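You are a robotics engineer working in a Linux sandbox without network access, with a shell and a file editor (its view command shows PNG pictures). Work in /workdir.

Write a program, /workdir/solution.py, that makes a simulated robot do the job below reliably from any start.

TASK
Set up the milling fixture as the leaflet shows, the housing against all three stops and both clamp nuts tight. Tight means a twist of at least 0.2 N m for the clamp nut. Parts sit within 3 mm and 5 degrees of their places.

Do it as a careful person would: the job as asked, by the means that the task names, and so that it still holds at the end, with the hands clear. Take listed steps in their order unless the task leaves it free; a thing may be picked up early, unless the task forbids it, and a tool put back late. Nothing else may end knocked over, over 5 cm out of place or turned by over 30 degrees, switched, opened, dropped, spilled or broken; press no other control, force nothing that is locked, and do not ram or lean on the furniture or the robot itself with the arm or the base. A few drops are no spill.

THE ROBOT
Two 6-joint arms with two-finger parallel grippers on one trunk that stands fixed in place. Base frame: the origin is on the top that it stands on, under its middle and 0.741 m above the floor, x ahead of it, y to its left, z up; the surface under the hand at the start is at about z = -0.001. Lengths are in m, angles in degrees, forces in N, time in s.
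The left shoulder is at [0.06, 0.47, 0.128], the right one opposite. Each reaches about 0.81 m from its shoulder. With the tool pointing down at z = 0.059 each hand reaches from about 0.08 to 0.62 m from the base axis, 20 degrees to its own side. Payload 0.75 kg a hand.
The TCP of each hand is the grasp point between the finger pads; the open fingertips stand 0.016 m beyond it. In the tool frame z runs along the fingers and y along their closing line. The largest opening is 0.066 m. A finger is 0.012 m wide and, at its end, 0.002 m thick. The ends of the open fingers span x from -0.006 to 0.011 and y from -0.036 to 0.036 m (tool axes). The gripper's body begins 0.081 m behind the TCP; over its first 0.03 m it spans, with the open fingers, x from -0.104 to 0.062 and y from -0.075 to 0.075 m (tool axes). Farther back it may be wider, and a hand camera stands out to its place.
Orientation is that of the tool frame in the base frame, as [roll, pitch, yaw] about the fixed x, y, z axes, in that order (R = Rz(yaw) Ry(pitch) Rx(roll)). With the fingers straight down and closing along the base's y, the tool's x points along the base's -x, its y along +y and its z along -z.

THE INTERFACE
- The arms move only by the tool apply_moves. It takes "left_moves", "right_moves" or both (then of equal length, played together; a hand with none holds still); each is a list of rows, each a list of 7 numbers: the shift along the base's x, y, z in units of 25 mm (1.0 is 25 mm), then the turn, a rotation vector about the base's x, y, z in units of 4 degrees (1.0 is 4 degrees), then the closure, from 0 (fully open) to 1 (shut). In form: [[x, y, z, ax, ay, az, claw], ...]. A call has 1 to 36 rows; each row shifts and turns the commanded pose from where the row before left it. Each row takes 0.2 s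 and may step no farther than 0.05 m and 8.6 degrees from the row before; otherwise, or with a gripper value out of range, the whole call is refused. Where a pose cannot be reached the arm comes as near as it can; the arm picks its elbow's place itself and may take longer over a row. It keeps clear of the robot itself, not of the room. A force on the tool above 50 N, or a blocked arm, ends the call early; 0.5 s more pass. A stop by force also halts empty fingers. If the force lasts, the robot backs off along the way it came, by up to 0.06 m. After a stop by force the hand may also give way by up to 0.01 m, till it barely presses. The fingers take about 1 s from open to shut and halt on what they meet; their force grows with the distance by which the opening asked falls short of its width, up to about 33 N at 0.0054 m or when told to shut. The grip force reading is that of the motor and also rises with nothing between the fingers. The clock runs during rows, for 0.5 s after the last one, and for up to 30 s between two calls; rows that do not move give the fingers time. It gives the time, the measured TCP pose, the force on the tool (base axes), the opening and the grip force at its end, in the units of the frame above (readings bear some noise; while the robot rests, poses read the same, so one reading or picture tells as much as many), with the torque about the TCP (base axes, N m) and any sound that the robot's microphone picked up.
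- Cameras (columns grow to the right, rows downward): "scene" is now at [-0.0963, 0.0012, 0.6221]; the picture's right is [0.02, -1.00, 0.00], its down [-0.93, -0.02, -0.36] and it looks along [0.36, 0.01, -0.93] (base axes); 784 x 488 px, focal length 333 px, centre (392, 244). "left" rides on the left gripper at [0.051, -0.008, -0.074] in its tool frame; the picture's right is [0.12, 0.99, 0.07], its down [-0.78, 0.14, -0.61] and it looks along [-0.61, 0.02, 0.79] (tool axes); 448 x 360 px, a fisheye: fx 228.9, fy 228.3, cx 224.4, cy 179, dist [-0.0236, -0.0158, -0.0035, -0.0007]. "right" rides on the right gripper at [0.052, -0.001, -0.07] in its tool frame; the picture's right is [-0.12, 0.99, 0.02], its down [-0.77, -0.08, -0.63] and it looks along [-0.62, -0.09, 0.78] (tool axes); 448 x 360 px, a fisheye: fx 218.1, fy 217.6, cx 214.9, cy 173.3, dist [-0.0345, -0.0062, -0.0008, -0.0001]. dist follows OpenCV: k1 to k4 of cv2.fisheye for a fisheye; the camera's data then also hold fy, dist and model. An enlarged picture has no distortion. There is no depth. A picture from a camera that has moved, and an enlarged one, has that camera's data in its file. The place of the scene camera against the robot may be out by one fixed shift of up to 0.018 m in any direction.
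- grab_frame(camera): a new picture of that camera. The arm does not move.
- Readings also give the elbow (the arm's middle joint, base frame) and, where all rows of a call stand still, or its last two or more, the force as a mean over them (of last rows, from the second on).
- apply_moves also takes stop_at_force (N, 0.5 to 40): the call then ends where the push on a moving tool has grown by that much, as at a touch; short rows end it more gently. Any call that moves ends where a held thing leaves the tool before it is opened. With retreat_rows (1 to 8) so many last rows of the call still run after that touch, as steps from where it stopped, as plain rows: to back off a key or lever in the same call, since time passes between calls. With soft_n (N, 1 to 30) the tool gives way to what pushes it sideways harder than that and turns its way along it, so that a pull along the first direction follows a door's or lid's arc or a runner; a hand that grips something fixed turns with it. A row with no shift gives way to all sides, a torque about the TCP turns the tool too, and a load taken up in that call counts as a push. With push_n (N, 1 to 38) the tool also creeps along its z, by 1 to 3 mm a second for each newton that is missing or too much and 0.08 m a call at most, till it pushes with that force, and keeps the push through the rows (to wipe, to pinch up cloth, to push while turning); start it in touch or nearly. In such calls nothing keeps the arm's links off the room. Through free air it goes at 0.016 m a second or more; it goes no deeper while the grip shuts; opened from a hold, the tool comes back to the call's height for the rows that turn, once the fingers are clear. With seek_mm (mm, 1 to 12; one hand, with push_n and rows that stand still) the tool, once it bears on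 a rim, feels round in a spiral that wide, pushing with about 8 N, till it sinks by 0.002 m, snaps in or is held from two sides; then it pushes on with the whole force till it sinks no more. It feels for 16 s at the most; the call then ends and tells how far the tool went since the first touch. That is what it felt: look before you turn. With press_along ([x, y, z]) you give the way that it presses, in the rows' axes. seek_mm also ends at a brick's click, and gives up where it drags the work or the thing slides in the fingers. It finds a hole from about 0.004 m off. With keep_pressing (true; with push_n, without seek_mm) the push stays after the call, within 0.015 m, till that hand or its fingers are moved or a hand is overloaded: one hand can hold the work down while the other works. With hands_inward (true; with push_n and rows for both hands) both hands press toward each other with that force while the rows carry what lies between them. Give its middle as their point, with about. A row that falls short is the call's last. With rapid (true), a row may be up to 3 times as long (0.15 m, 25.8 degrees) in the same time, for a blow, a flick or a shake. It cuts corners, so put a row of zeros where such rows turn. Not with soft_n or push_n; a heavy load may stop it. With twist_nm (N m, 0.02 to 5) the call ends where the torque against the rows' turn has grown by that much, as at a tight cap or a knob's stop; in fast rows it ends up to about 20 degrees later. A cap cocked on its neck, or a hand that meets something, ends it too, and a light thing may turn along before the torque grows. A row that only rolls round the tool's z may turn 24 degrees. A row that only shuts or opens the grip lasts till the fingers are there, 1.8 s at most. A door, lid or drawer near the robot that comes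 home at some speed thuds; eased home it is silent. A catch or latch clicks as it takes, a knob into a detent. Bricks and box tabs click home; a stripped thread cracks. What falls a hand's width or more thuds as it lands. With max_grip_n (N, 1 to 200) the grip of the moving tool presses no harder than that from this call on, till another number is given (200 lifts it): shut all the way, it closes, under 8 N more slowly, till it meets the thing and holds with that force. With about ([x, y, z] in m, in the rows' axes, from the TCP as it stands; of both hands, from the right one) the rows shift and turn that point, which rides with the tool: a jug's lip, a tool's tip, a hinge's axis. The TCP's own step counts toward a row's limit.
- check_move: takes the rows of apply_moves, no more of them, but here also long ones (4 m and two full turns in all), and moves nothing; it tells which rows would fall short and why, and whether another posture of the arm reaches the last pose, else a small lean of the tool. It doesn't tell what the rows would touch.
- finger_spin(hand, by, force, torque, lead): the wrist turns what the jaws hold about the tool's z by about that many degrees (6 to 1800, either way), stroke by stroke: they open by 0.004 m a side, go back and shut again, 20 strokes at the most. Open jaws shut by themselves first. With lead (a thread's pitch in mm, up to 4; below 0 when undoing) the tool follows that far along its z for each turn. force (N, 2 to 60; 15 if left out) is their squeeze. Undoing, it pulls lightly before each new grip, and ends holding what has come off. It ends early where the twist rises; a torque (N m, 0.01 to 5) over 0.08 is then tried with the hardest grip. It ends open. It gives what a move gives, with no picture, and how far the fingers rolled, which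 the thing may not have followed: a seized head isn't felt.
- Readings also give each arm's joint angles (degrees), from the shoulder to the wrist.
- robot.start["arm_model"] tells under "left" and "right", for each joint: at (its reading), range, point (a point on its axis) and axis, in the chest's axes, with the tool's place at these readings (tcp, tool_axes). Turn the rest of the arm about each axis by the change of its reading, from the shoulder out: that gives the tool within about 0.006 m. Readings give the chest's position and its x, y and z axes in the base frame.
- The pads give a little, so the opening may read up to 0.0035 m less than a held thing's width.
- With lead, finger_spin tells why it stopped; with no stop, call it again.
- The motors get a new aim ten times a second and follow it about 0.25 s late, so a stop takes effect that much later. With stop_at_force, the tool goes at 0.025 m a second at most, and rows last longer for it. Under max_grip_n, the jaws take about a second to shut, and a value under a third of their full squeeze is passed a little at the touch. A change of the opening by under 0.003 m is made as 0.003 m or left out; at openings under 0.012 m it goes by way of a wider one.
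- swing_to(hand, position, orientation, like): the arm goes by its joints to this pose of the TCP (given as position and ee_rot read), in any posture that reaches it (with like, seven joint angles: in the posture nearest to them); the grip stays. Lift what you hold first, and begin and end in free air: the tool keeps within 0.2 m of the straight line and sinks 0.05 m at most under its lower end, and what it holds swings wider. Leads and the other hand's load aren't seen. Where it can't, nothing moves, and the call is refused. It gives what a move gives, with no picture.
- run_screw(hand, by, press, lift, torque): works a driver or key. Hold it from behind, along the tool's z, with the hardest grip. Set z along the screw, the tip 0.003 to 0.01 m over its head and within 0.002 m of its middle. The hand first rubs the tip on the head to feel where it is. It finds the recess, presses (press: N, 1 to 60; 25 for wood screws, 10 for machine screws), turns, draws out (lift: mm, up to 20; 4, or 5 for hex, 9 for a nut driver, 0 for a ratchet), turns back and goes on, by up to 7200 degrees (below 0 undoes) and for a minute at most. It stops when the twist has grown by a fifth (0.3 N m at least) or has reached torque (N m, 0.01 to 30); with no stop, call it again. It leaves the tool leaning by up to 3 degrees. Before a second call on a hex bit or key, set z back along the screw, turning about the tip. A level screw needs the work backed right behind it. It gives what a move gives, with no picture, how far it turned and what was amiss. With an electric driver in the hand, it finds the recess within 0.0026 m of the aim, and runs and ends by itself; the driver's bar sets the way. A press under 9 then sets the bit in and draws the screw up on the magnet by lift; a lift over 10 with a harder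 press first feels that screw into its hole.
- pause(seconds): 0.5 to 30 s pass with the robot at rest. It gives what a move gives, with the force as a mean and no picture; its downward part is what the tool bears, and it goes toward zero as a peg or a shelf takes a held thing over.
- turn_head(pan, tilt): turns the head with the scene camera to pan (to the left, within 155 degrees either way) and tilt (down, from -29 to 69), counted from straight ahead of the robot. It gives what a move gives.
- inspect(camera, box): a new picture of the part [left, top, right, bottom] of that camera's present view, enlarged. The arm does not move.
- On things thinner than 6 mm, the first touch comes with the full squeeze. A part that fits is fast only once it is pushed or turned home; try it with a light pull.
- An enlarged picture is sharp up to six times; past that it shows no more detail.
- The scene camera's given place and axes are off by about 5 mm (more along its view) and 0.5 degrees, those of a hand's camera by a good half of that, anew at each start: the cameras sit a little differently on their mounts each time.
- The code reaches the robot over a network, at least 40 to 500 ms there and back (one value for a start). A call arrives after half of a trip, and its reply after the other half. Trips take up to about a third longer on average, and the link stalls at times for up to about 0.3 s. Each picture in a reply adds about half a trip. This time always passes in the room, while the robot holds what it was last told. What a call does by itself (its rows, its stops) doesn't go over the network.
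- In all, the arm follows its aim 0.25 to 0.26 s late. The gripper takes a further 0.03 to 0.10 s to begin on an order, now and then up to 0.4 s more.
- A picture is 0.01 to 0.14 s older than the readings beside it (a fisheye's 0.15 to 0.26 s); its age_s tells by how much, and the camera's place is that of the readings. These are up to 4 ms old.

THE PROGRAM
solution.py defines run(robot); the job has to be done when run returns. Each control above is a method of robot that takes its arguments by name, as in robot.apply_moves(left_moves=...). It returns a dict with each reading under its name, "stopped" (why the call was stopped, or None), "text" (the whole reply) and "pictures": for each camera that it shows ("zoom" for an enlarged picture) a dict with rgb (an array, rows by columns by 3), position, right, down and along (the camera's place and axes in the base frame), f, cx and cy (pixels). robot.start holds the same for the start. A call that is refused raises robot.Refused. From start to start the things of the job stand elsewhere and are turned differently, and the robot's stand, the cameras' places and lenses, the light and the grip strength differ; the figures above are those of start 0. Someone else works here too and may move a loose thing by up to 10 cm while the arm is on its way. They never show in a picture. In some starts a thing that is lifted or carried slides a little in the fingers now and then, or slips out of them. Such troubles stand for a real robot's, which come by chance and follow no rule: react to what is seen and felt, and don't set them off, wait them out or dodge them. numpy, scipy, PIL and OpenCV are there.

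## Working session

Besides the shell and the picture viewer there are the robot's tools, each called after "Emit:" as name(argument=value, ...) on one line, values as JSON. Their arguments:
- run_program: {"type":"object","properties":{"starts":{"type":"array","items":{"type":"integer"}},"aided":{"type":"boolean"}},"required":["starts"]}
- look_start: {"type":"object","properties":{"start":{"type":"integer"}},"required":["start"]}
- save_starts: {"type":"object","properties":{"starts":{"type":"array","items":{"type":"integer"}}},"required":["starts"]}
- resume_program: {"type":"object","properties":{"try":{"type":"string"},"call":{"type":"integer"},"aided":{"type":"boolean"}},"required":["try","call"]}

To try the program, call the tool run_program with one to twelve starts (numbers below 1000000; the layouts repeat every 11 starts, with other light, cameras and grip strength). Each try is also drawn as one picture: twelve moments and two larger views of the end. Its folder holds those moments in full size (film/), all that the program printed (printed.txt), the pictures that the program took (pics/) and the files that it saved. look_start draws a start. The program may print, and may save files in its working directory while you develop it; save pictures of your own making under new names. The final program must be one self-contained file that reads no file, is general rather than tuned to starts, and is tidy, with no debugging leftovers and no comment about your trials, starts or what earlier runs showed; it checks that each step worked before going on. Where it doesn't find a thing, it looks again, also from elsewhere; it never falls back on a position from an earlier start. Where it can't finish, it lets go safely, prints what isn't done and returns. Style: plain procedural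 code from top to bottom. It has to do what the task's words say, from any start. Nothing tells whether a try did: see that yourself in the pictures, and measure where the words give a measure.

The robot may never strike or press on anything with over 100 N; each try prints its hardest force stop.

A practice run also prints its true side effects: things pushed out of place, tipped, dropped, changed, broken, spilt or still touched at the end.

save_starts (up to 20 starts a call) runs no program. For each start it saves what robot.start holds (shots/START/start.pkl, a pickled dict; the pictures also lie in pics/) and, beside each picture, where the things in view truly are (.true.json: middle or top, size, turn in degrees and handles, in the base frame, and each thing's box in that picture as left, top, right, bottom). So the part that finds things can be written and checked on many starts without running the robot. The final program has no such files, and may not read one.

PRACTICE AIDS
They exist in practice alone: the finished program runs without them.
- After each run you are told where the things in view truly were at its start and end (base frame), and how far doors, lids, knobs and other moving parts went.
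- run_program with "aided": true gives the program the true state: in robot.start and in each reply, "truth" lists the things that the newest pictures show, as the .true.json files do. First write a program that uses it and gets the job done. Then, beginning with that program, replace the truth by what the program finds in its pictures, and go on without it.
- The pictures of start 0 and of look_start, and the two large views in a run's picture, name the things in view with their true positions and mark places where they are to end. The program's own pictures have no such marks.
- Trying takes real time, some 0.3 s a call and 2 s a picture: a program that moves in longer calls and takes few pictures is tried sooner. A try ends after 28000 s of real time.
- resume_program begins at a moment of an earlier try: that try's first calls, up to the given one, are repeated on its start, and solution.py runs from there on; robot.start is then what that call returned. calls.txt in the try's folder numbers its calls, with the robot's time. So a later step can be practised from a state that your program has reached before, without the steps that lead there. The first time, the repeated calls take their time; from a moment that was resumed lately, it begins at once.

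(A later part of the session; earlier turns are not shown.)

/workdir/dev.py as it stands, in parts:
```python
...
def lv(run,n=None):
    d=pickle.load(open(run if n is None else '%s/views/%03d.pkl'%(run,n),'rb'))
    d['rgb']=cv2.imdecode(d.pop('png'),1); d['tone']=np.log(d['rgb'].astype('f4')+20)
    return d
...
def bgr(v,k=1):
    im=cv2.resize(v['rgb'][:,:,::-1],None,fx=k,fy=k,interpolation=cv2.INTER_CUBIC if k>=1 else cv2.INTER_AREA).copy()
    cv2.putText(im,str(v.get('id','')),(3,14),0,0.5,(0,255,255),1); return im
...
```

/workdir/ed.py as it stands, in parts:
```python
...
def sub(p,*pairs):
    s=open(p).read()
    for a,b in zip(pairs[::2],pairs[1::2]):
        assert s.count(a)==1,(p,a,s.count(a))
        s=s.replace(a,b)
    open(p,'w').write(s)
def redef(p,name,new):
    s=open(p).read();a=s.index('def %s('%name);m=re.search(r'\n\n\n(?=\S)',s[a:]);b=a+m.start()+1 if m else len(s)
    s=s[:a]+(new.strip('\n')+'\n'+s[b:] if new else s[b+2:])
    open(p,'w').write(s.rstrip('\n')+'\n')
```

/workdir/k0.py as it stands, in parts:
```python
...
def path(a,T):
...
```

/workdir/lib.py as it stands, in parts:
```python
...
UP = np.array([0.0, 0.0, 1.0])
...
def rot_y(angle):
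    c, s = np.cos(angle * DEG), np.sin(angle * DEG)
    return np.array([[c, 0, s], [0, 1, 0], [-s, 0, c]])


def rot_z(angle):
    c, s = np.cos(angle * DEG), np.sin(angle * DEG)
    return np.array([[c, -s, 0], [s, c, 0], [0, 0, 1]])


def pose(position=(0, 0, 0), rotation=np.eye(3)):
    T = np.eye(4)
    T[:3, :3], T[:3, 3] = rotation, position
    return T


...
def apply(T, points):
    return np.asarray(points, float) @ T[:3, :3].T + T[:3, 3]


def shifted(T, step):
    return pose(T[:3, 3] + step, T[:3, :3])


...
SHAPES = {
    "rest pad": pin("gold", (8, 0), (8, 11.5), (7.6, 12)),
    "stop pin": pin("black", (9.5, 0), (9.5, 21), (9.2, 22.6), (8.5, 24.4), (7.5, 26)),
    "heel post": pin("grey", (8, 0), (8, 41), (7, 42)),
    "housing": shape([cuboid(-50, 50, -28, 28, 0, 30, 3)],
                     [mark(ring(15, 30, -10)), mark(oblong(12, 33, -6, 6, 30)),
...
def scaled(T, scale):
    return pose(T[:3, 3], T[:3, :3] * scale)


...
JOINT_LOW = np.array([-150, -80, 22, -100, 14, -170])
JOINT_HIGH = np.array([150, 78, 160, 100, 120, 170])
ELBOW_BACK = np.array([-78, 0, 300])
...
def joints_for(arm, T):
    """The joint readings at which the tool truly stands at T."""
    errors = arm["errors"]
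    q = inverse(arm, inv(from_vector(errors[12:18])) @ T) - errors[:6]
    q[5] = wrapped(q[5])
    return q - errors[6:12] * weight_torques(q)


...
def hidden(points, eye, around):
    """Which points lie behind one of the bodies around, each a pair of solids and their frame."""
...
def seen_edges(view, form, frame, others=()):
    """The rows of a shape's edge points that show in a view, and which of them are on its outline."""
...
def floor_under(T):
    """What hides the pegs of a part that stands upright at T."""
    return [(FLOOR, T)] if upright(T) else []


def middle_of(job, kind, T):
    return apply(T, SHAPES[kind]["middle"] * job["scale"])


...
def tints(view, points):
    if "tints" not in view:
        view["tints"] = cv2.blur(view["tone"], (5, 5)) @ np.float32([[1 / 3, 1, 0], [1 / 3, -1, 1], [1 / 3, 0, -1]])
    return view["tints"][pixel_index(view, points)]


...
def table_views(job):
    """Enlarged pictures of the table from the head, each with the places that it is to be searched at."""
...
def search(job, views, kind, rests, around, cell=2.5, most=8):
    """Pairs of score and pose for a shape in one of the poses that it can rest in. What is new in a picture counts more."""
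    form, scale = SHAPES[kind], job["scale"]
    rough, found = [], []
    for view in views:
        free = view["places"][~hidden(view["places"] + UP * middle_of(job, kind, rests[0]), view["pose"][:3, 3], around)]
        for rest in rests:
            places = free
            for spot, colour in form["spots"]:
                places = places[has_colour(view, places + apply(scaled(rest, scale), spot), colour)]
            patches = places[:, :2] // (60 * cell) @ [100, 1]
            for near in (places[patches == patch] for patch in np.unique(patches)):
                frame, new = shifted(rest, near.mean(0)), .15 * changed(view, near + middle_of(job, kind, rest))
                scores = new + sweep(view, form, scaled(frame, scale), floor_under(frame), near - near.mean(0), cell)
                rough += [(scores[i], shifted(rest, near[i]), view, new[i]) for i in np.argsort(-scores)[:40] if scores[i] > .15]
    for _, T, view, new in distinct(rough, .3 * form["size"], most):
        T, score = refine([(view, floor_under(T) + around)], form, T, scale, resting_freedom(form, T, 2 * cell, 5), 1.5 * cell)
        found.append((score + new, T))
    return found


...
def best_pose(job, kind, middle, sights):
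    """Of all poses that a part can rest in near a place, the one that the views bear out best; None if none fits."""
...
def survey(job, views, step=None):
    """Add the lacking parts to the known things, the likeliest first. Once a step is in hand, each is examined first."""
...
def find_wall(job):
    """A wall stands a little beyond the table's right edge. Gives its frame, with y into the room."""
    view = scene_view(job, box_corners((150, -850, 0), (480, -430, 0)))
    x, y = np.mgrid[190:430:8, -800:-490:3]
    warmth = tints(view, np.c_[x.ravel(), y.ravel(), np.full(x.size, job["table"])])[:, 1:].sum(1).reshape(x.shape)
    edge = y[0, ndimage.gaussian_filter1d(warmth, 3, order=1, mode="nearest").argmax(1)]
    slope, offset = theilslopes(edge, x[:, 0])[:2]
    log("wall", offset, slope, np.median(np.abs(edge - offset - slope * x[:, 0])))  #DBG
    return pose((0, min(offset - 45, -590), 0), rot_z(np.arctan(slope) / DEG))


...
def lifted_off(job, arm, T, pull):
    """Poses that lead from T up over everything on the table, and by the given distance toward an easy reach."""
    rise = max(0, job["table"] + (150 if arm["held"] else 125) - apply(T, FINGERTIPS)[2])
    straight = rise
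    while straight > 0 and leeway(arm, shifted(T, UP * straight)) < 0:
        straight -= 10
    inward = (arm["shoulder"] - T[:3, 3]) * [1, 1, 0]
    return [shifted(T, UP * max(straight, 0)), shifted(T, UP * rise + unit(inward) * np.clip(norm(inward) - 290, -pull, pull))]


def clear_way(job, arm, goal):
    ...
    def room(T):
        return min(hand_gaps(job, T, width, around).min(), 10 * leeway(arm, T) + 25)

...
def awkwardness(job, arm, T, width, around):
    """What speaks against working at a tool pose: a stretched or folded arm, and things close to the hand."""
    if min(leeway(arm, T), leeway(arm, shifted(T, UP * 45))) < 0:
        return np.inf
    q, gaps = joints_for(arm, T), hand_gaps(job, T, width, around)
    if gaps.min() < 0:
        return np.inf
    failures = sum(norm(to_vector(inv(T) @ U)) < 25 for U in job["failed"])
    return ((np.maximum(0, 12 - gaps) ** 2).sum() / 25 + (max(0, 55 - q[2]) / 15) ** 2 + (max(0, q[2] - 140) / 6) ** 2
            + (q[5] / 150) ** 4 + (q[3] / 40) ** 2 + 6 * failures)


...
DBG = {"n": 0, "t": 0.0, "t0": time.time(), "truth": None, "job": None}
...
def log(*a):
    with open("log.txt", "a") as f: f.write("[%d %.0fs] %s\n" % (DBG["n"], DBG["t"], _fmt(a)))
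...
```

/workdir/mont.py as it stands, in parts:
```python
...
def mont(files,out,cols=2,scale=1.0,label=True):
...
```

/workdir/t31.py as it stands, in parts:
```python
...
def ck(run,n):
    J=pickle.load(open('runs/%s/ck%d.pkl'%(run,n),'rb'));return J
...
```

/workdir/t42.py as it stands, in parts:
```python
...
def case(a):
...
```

```bash
cd /workdir && cat > t62.py <<'E'
from t31 import *
ims=[]
for d in sorted(glob.glob('runs/024_*')+glob.glob('runs/031_*')+glob.glob('runs/03[34]_*'),key=lambda d:int(d.split('start')[1])%11):
    v=lv(d,8);J=v['job'];x,y=np.mgrid[190:430:8,-800:-490:3];out=[]
    t=tints(v,np.c_[x.ravel(),y.ravel(),np.full(x.size,J['table'])])
    for w in ((0,1,1),(.5,1,1),(1,1,1)):
        edge=y[0,ndimage.gaussian_filter1d((t@w).reshape(x.shape),3,order=1,mode='nearest').argmax(1)]
        s,o=theilslopes(edge,x[:,0])[:2];out.append('%.0f %.2f %.1f'%(o,s,np.median(np.abs(edge-o-s*x[:,0]))))
    print(d[5:],*out,sep=' | ')
    if d[5:] in('033_start29','034_start44','033_start34','034_start40'): ims.append(bgr(v,.6))
mont(ims,'v/a.png',2)
E
python3 t62.py
```

```text
024_start22 | -599 0.03 0.6 | -598 0.03 0.7 | -598 0.03 0.7
033_start33 | -602 0.05 0.8 | -601 0.05 0.9 | -600 0.04 0.9
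034_start44 | -607 0.04 0.9 | -606 0.04 0.8 | -604 0.04 1.3
024_start23 | -571 0.14 0.7 | -573 0.14 0.9 | -569 0.14 2.5
033_start34 | -586 0.14 0.7 | -587 0.14 0.7 | -585 0.14 1.2
034_start45 | -586 0.14 0.8 | -586 0.15 0.9 | -586 0.15 0.9
024_start24 | -614 0.00 0.0 | -614 0.00 0.0 | -614 0.00 0.0
034_start46 | -608 0.00 0.0 | -608 0.00 0.0 | -608 0.00 0.0
033_start35 | -614 0.00 0.0 | -614 0.00 0.0 | -608 -0.01 0.6
024_start14 | -679 0.19 0.8 | -679 0.19 0.8 | -679 0.19 0.8
034_start36 | -674 0.19 0.8 | -674 0.19 0.8 | -674 0.18 0.8
033_start25 | -673 0.19 0.8 | -673 0.19 0.8 | -674 0.19 0.8
024_start15 | -592 0.08 0.7 | -587 0.07 0.6 | -586 0.07 1.5
031_start4 | -603 0.09 0.7 | -601 0.09 0.8 | -599 0.08 0.8
033_start26 | -617 0.08 0.8 | -616 0.09 1.2 | -615 0.08 0.9
034_start37 | -601 0.09 1.1 | -598 0.09 0.7 | -597 0.09 0.7
024_start16 | -604 -0.04 1.2 | -603 -0.05 1.3 | -603 -0.05 1.3
033_start27 | -600 -0.04 0.7 | -598 -0.05 0.6 | -600 -0.05 1.3
034_start38 | -617 -0.04 0.9 | -616 -0.04 1.0 | -615 -0.05 0.9
024_start17 | -691 0.09 0.9 | -690 0.09 0.8 | -690 0.09 0.8
031_start6 | -678 0.09 0.8 | -677 0.08 0.8 | -677 0.08 0.8
034_start39 | -638 0.08 1.2 | -635 0.07 1.1 | -633 0.06 0.8
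033_start28 | -682 0.07 1.5 | -682 0.07 1.5 | -682 0.07 1.2
024_start18 | -697 -0.05 3.2 | -694 -0.06 2.2 | -697 -0.06 1.2
031_start7 | -701 -0.07 0.6 | -702 -0.07 0.9 | -702 -0.07 0.9
034_start40 | -691 -0.06 0.8 | -691 -0.06 0.8 | -691 -0.06 0.8
033_start29 | -348 -0.78 54.1 | -447 -0.86 72.0 | -407 -0.83 31.3
024_start19 | -590 0.06 0.7 | -589 0.06 0.7 | -589 0.06 0.8
031_start8 | -585 0.05 0.6 | -585 0.05 0.9 | -582 0.05 1.9
034_start41 | -594 0.05 0.6 | -592 0.05 0.9 | -589 0.05 1.7
033_start30 | -586 0.05 0.9 | -585 0.04 1.2 | -585 0.04 1.2
024_start20 | -648 0.11 0.6 | -647 0.10 0.8 | -644 0.09 0.4
031_start9 | -651 0.11 0.8 | -649 0.10 0.8 | -647 0.10 0.8
034_start42 | -661 0.09 1.1 | -658 0.08 0.7 | -657 0.08 0.7
033_start31 | -649 0.09 1.1 | -649 0.09 1.1 | -648 0.09 1.3
024_start21 | -616 0.09 0.9 | -613 0.07 0.9 | -610 0.07 1.5
031_start10 | -607 0.07 0.9 | -606 0.07 0.8 | -603 0.06 0.8
034_start43 | -619 0.07 1.1 | -617 0.06 0.7 | -615 0.05 0.8
033_start32 | -624 0.09 0.7 | -620 0.08 0.9 | -619 0.07 0.9
```

View /workdir/v/a.png

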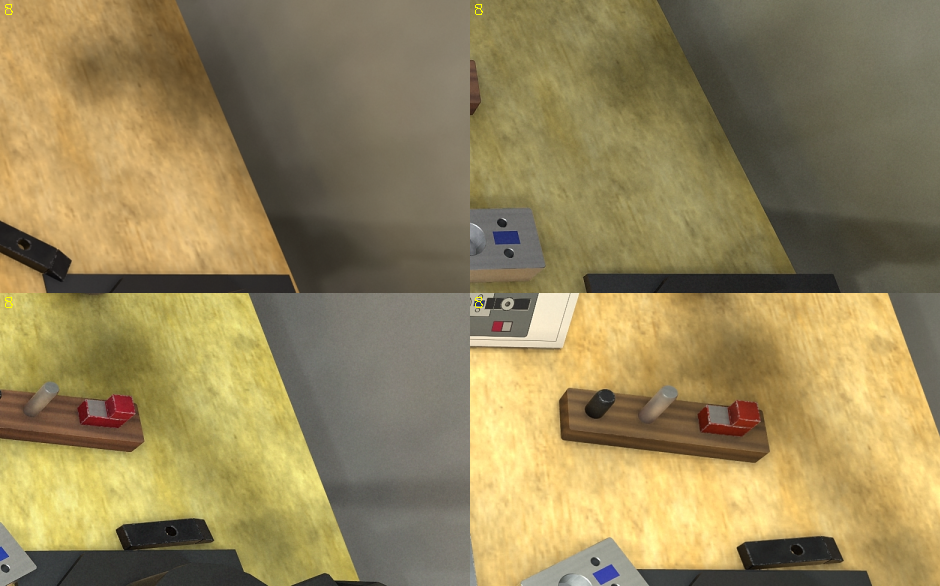

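```bash
cd /workdir && cat > t62.py <<'E'
from t31 import *
for d in sorted(glob.glob('runs/024_*')+glob.glob('runs/031_*')+glob.glob('runs/03[34]_*'),key=lambda d:int(d.split('start')[1])%11):
    v=lv(d,8);J=v['job'];x,y=np.mgrid[190:430:8,-800:-490:3];out=[]
    w=tints(v,np.c_[x.ravel(),y.ravel(),np.full(x.size,J['table'])])[:,1:].sum(1).reshape(x.shape)
    g=ndimage.gaussian_filter1d(w,3,order=1,mode='nearest');e0=y[0,g.argmax(1)]
    w2=w.copy();w2[:,:2]=J['grey'][1:].sum()
    table=np.median(w[:,-15:])
    e1=y[0,np.cumsum(w-(.7*table+.3*J['grey'][1:].sum()),1).argmin(1)]
    for edge in (e0,e1):
        s,o=theilslopes(edge,x[:,0])[:2];out.append((o,s,np.median(np.abs(edge-o-s*x[:,0]))))
    print(d[-2:],'%.0f %.2f %.1f'%(out[1][0]-out[0][0],out[1][1]-out[0][1],out[1][2]),'(%.2f %.2f)'%(table-J['grey'][1:].sum(),np.median(w[:,:15])-J['grey'][1:].sum()),end=' | ')
E
python3 t62.py
```

```text
22 -3 0.00 0.8 (0.51 0.14) | 33 1 -0.01 0.7 (0.51 0.13) | 44 -1 0.00 0.9 (0.54 0.18) | 23 -3 -0.00 0.9 (0.43 0.17) | 34 -1 -0.00 0.8 (0.52 0.23) | 45 1 -0.00 0.8 (0.52 0.12) | 24 -3 0.00 0.0 (0.43 0.14) | 46 0 0.00 0.0 (0.59 0.18) | 35 0 0.00 0.0 (0.71 0.17) | 14 -2 0.00 0.8 (0.66 0.16) | 36 -2 0.00 0.8 (0.57 0.16) | 25 -2 0.00 0.8 (0.68 0.13) | 15 1 -0.00 1.4 (0.39 0.19) | t4 -1 0.00 1.9 (0.39 0.13) | 26 -2 0.00 0.7 (0.53 0.23) | 37 0 0.00 1.1 (0.48 0.16) | 16 0 0.00 0.8 (0.51 0.13) | 27 -1 -0.00 0.9 (0.68 0.17) | 38 -1 0.00 0.8 (0.76 0.13) | 17 1 -0.00 0.7 (0.43 0.13) | t6 -1 -0.00 0.7 (0.51 0.18) | 39 -3 -0.00 0.7 (0.63 0.14) | 28 -3 0.00 0.9 (0.65 0.15) | 18 -9 0.01 2.2 (0.62 0.12) | t7 -2 0.00 0.9 (0.62 0.12) | 40 2 -0.01 1.4 (0.62 0.10) | 29 -528 1.15 18.0 (0.63 0.35) | 19 -2 0.00 0.8 (0.41 0.13) | t8 1 -0.00 0.8 (0.51 0.19) | 41 2 -0.01 0.9 (0.39 0.13) | 30 2 -0.01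 1.3 (0.44 0.16) | 20 -0 -0.00 0.7 (0.50 0.14) | t9 -1 -0.01 1.1 (0.49 0.12) | 42 0 -0.01 0.8 (0.39 0.13) | 31 -2 0.00 0.4 (0.68 0.14) | 21 0 -0.00 0.8 (0.53 0.21) | 10 -2 0.00 0.6 (0.51 0.14) | 43 -2 -0.00 0.8 (0.35 0.15) | 32 0 -0.01 0.7 (0.57 0.21) | 
```

```bash
cd /workdir && grep -n "def play" -A26 src/c_arm.py; grep -n "def survey" -A26 src/h_survey.py; grep -n "def best_pose" -A18 src/h_survey.py; cat t42.py; grep -n "def clear_way" -A20 src/i_plan.py | grep DBG
```

```text
122:def play(arm, commands, touching=False, **options):
123-    """Send commanded poses as rows. Tells whether all of them ran."""
124-    for first in range(0, len(commands), 36):
125-        rows = rows_for(arm, commands[first:first + 36])
126-        try:
127-            reply = arm["robot"].apply_moves(**{arm["side"] + "_moves": rows}, **options)
128-        except arm["robot"].Refused:
129-            log("STOP refused")  #DBG
130-            return False
131-        arm["command"] = commands[first + len(rows) - 1]
132-        take_reading(arm, reply)
133-        if "heard" in reply["text"]: log("HEARD", reply["text"].split("heard")[1][:60])  #DBG
134-        if reply["stopped"] or "out of reach" in reply["text"]:
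135-            log("STOP", arm["side"], reply["stopped"] or reply["text"].split("out of reach")[1][:150], arm["force"])  #DBG
136-            arm["command"] = read_pose(reply, arm["side"])
137-            return False
138-    if not touching:
139-        band = dead_band(arm["joints"])
140-        arm["offset"] += strain(arm) - np.clip(strain(arm), -band, band)
141-        if np.abs(arm["offset"]).max() > 3:
142-            log("RESYNC", arm["offset"])  #DBG
143-            arm["command"], arm["offset"] = forward(arm, inverse(arm, arm["command"]) - arm["offset"]), np.zeros(6)
144-    return True
145-
146-
147-def route(arm, start, goal, stride):
148-    """Poses from start to goal that go round the shoulder and keep the wrist within its range."""
183:def survey(job, views, step=None):
184-    """Add the lacking parts to the known things, the likeliest first. Once a step is in hand, each is examined first."""
185-    found, examined = [], []
186-    for kind in lacking(job):
187-        for score, T in sightings(job, views, kind, step):
188-            found.append((score - min(.2, norm((T - job["last seen"].get(kind, T))[:2, 3]) / 1500), score, kind, T))
189-    for rank, score, kind, T in sorted(found, key=lambda entry: -entry[0]):
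190-        middle = middle_of(job, kind, T)
191-        if stands_alone(job, kind, T) and score > .27: trace("survey", kind, score, T[:3, 3], rank, "up", T[2, :3], kind in lacking(job), versus(job, kind, T))  #DBG
192-        if score < .3 or kind not in lacking(job) or not stands_alone(job, kind, T):
193-            continue
194-        if step:
195-            if len(examined) > 7 or any(other == kind and norm(middle - place) < 18 for other, place in examined):
196-                continue
197-            examined.append((kind, middle))
198-            T = examine(job, kind, T)
199-        if T is not None:
200-            job["things"].append({"kind": kind, "pose": T, "seat": None, "done": False, "meant for": step and step[1],
201-                                  "examined": bool(step)})
202-
203-
204-def find_plate(job):
205-    """Find the plate again from the head, with whatever is on it by now."""
206-    def fit(T):
207-        parts = [placed(job, thing["kind"], T @ inv(here) @ thing["pose"]) for thing in job["things"] if thing["seat"]]
208-        return refine([(view, parts)], SHAPES["plate"], T, job["scale"], on_a_top(T, 4, 1), 5)
209-
152:def best_pose(job, kind, middle, sights):
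153-    """Of all poses that a part can rest in near a place, the one that the views bear out best; None if none fits."""
154-    form, scale, fits = SHAPES[kind], job["scale"], []
155-    shifts = np.mgrid[-20:21:2.5, -20:21:2.5, -25:26:2.5].reshape(3, -1).T
156-    for tumble in [(), *form["tumbles"]]:
157-        lowest, finds = resting_height(kind, tumble) * scale + job["table"] - 2, []
158-        for rest in resting_poses(job, kind, tumble):
159-            T = shifted(rest, middle - middle_of(job, kind, rest))
160-            steps = shifts[shifts[:, 2] + T[2, 3] > min(lowest, T[2, 3] + 20)]
161-            scores = sum(sweep(view, form, scaled(T, scale), others[:1] + floor_under(T), steps, 2.5) for view, others in sights)
162-            finds += [(scores[i], shifted(T, steps[i])) for i in np.argsort(-scores)[:30]]
163-        fits += [fit_at_rest(job, kind, T, sights, tilt) for _, T in distinct(finds, 6, 3) for tilt in (0, 6)]
164-    for m, s, T in sorted(fits, key=lambda fit: -fit[0])[:3]: trace("fit", m, s, middle_of(job, kind, T), "up", T[2, :3], versus(job, kind, T))  #DBG
165-    DBG["fits"] = fits  #DBG
166-    explained, score, T = max(fits, key=lambda fit: fit[0])
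167-    return T if explained > 6 * len(sights) and score > .39 else None
168-
169-
170-def examine(job, kind, T):
# t42.py run_start:call ... : redo best_pose at an EXAMINE line, draw overlays -> v/a.png
from t31 import *
import re,time
lib.versus=lambda *a:''
def case(a):
    r,n=a.split(':');run='runs/%s_start%s'%tuple(r.split('_'))
    l=[l for l in open(run+'/log.txt') if l.startswith('[%s '%n) and 'EXAMINE' in l][0]
    m=re.search(r'EXAMINE (\D+) \[(.*?)\] \[(.*?)\]',l);kind=m.group(1);mid=np.array(m.group(2).split(),float)
    V=[lv(run,int(k)) for k in m.group(3).split(',')]
    c=max(int(os.path.basename(f)[2:-4]) for f in glob.glob(run+'/ck*') if int(os.path.basename(f)[2:-4])<int(n))
    J=ck(run[5:],c);J.update(V[0]['job'])
    for x in J['arms']: x['held']=None
    S=[(v,[(fingers(v['width'],[FINGER_END,FINGER_ROOT]),v['tool']),*bodies(J)]) for v in V]
    return J,kind,mid,S
if __name__=='__main__':
  ims=[]
  for a in sys.argv[1:]:
    J,kind,mid,S=case(a);t0=time.time();lib.trace=lambda *a:None
    sc,T=best_pose(J,kind,mid,S);print(a,kind,'%.2f'%sc,middle_of(J,kind,T),T[2,:3],'%.0fs'%(time.time()-t0))
    for s in S:
        U,q=refine([s],SHAPES[kind],T,J['scale'],resting_freedom(SHAPES[kind],T,2,2),2);print('   own',(U-T)[:3,3],'%.2f'%q)
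        e,_=seen_edges(s[0],SHAPES[kind],scaled(T,J['scale']),s[1])
        ims.append(dots(bgr(s[0],.6),project(s[0],apply(scaled(T,J['scale']),e[:,:3])),.6))
  mont(ims,'v/a.png',4)
34-    if pulls != (0, 0): trace("travel", pulls, best[0], enough)  #DBG
```

```bash
cd /workdir && cat > t63.py <<'E'
from t42 import *
lib.trace=lambda *a:None
out=[]
for d in sorted(glob.glob('runs/03[1234]_start*')):
    L=open(d+'/log.txt').readlines();seen=[]
    for a,b in zip(L,L[1:]):
        if 'EXAMINE ' in a and ' fit ' in b and float(b.split('fit')[1].split()[0])>9:
            tag='%s_%s:%s'%(d[5:8],d.split('start')[1],a.split()[0][1:])
            try: J,kind,mid,S=case(tag)
            except Exception as e: continue
            if any(norm(mid-m)<10 for m in seen): continue
            seen.append(mid)
            if kind not in('strap','nut','setting block','housing') and 'TRUE' in b and norm(np.array(b.split('TRUE[')[1].split(']')[0].split(),float))<9 and float(b.split('fit')[1].split()[0])>45: continue
            best_pose(J,kind,mid,S);F=[]
            for m,s,T in lib.DBG['fits']:
                f=scaled(T,J['scale'])
                F.append((m,s,T,sum(len(seen_edges(v,SHAPES[kind],f,o)[0]) for v,o in S),sum(len(seen_edges(v,SHAPES[kind],f,o[:1])[0]) for v,o in S),sum(len(seen_edges(v,SHAPES[kind],f,floor_under(T))[0]) for v,o in S)))
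            out.append((tag,kind,mid,len(S),b,F));pickle.dump(out,open('exam.pkl','wb'))
print('done')
E
cp lib.py lib_keep.py; (OMP_NUM_THREADS=1 nohup python3 t63.py > t63.out 2>&1 &); sleep 5
python3 - <<'E'
from ed import sub, redef
redef('src/c_arm.py','leeway','''
def elbow_room(arm, q):
    """How far the back of the elbow is from the wall."""
    waist, shoulder = (q + arm["errors"][:6])[:2]
    return apply(inv(arm["wall"]), arm["shoulder"] + rot_z(waist) @ rot_y(shoulder) @ ELBOW_BACK)[1]


def leeway(arm, T, off_the_wall=10):
    """Roughly the degrees by which the arm at T stays within its joints' range and its elbow off the wall."""
    q = joints_for(arm, T)
    return min((q - JOINT_LOW).min(), (JOINT_HIGH - q).min(), (elbow_room(arm, q) - off_the_wall) / 5)
''')
sub('src/c_arm.py','''        if reply["stopped"] or "out of reach" in reply["text"]:
''','''        if "upper arm on something outside" in reply["text"]:
            arm["wall"] = arm["wall"] @ pose((0, np.clip(elbow_room(arm, arm["joints"]), 0, 30), 0))
        if reply["stopped"] or "out of reach" in reply["text"]:
''')
sub('src/i_plan.py','leeway(arm, shifted(T, UP * straight)) < 0','leeway(arm, shifted(T, UP * straight), 35) < 0',
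 '10 * leeway(arm, T) + 25','10 * leeway(arm, T, 35) + 25',
 '''            + (q[5] / 150) ** 4 + (q[3] / 40) ** 2 + 6 * failures)''','''            + (q[5] / 150) ** 4 + (q[3] / 40) ** 2 + (max(0, 55 - elbow_room(arm, q)) / 8) ** 2 + 6 * failures)''')
sub('src/h_survey.py','''    return pose((0, min(offset - 45, -590), 0)''','''    if np.median(np.abs(edge - offset - slope * x[:, 0])) > 8:
        slope, offset = 0, y.min()
    return pose((0, min(offset - 45, -590), 0)''',
 '''"""A wall stands a little beyond the table's right edge. Gives''','''"""A wall stands a little beyond the table's right edge, which may be out of view. Gives''',
 '''        free = view["places"][~hidden(view["places"] + UP * middle_of(job, kind, rests[0]), view["pose"][:3, 3], around)]
''','''        free = view["places"][~hidden(view["places"] + UP * top, view["pose"][:3, 3], around)]
''','''    rough, found = [], []
    for view in views:''','''    top, rough, found = apply(rests[0], form["corners"] * scale)[:, 2].max(), [], []
    for view in views:''')
E
python3 build.py; cat > t64.py <<'E'
# offline first survey: weakest true and strongest false find
from t31 import *
import time
lib.versus=lambda *a:''
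for a in sys.argv[1:]:
    run='%s_start%s'%tuple(a.split('_'))
    n0=min(int(os.path.basename(f)[2:-4]) for f in glob.glob('runs/'+run+'/ck*'));J=ck(run,n0);it0=iter(range(n0-8,n0+1));J['first tones']={}
    lib.scene_view=lambda *a:lv('runs/'+run,next(it0));V=table_views(J);J['things']=J['things'][:1];J['racks']=[]
    R=[];lib.trace=lambda *a:R.append(a);survey(J,V)
    print(a,*['%s %.2f %s%s;'%(r[1],r[2],r[3][:2].round(),'' if r[7] else ' NO') for r in [r for r in R if r[7]][-2:]+[r for r in R if not r[7]][:2]],flush=True)
E
python3 t64.py 034_39 034_44
```

```text
034_39 heel post 0.54 [ 326. -189.]; rest pad 0.48 [160. 233.]; strap 0.53 [-141.  526.] NO; strap 0.50 [-141.  435.] NO;
034_44 rest pad 0.48 [217. 248.]; setting block 0.35 [320. -26.]; strap 0.47 [-116. -369.] NO; rest pad 0.35 [228. 222.] NO;
```

```bash
cd /workdir && for r in runs/03[34]_*; do n=$(grep -m1 checkpoint $r/log.txt | awk '{print $NF}'); echo -n "${r#runs/0} "; grep "^\[$n .*survey" $r/log.txt | tr -s ' ' | sed -E 's/.*survey //; s/ [0-9.]+ up \[[^]]*\]//; s/\[[^]]*\]//' > /tmp/o; grep True /tmp/o | tail -2 | tr '\n' ';'; grep False /tmp/o | head -1; done; grep -h -B3 "TROUBLE housing" runs/034_start4[23]/log.txt | cut -c1-130; grep -h -A14 "TROUBLE housing" runs/034_start4[23]/log.txt | grep survey | cut -c1-130; grep -A24 "TROUBLE setting" runs/034_start44/log.txt | grep -E "survey|EXAM" | cut -c1-130 | head -5
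```

```text
33_start25 rest pad 0.48  True ;rest pad 0.45  True ;rest pad 0.40  False 
33_start26 rest pad 0.57  True ;rest pad 0.50  True ;setting block 0.44  False 
33_start27 rest pad 0.51  True ;rest pad 0.48  True ;strap 0.67  False 
33_start28 rest pad 0.51  True ;heel post 0.47  True ;strap 0.47  False 
33_start29 setting block 0.56  True ;housing 0.55  True ;strap 0.61  False 
33_start30 heel post 0.52  True ;rest pad 0.52  True ;setting block 0.31  False 
33_start31 heel post 0.52  True ;rest pad 0.48  True ;strap 0.65  False 
33_start32 rest pad 0.58  True ;rest pad 0.47  True ;setting block 0.38  False 
33_start33 housing 0.56  True ;rest pad 0.56  True ;setting block 0.41  False 
33_start34 rest pad 0.52  True ;heel post 0.48  True ;strap 0.38  False 
33_start35 rest pad 0.59  True ;rest pad 0.58  True ;heel post 0.31  False 
34_start36 rest pad 0.54  True ;rest pad 0.49  True ;strap 0.42  False 
34_start37 housing 0.56  True ;rest pad 0.55  True ;setting block 0.42  False 
34_start38 rest pad 0.47  True ;rest pad 0.47  True ;strap 0.49  False 
34_start39 rest pad 0.48  True ;strap 0.42  True ;strap 0.39  False 
34_start40 heel post 0.59  True ;rest pad 0.54  True ;setting block 0.34  False 
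34_start41 heel post 0.56  True ;heel post 0.53  True ;setting block 0.38  False 
34_start42 housing 0.56  True ;heel post 0.50  True ;strap 0.66  False 
34_start43 housing 0.55  True ;rest pad 0.48  True ;setting block 0.34  False 
34_start44 rest pad 0.48  True ;setting block 0.35  True ;strap 0.47  False 
34_start45 housing 0.56  True ;rest pad 0.50  True ;setting block 0.32  False 
34_start46 rest pad 0.59  True ;housing 0.55  True ;setting block 0.42  False 
[317 373s] checkpoint 317
[321 382s] plan housing [ 200. -307.   -6.] up [0. 0. 1.] -> [-0.  0. 12.  0.] ('right', 7) lean 0 span 52 cost 0.10 [ 50.   2. 13
[324 387s] look housing 0.08 [ 7.91  8.5  -0.  ] -0.02 
[324 387s] TROUBLE housing [(False, 28.1), (False, 65.3)]
--
[292 393s] checkpoint 292
[296 402s] plan housing [ 260. -284.   -7.] up [0. 0. 1.] -> [-0.  0. 12.  0.] ('right', 7) lean 0 span 60 cost 0.01 [ 42.  11. 12
[299 408s] look housing 0.07 [ 7.73  8.62 -0.01] 3.66 
[299 408s] TROUBLE housing [(False, 31.0), (False, 66.0)]
[336 393s]    . survey housing 0.70 [ 227.24 -391.97   -5.61] 0.64 up [0. 0. 1.] True 
[342 415s]    . survey housing 0.30 [167.81  12.25  15.3 ] 0.10 up [0. 0. 1.] False 
[311 413s]    . survey housing 0.70 [ 252.94 -215.86   -6.88] 0.65 up [0. 0. 1.] True 
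[317 435s]    . survey housing 0.33 [260.71 253.03  -6.88] 0.13 up [0. 0. 1.] False 
[317 435s]    . survey housing 0.33 [270.64 148.41  -6.88] 0.13 up [0. 0. 1.] False 
[317 435s]    . survey housing 0.31 [206.06  29.29  16.49] 0.11 up [0. 0. 1.] False 
[317 435s]    . survey housing 0.30 [168.39 209.5   -6.88] 0.10 up [0. 0. 1.] False 
[515 592s]    . survey setting block 0.73 [ 316.91 -305.45   11.12] 0.55 up [0. 0. 1.] True 
[521 633s] EXAMINE setting block [ 316.91 -305.45   18.  ] [518, 521] 
[521 633s]    . survey setting block 0.50 [ 295.24 -167.63   17.85] 0.41 up [0. 0. 1.] False 
[521 633s]    . survey setting block 0.38 [223.58 -62.38  38.9 ] 0.31 up [ 0. -1.  0.] False 
[521 633s]    . survey setting block 0.40 [173.87  67.7   70.33] 0.29 up [-1. -0.  0.] False 
```

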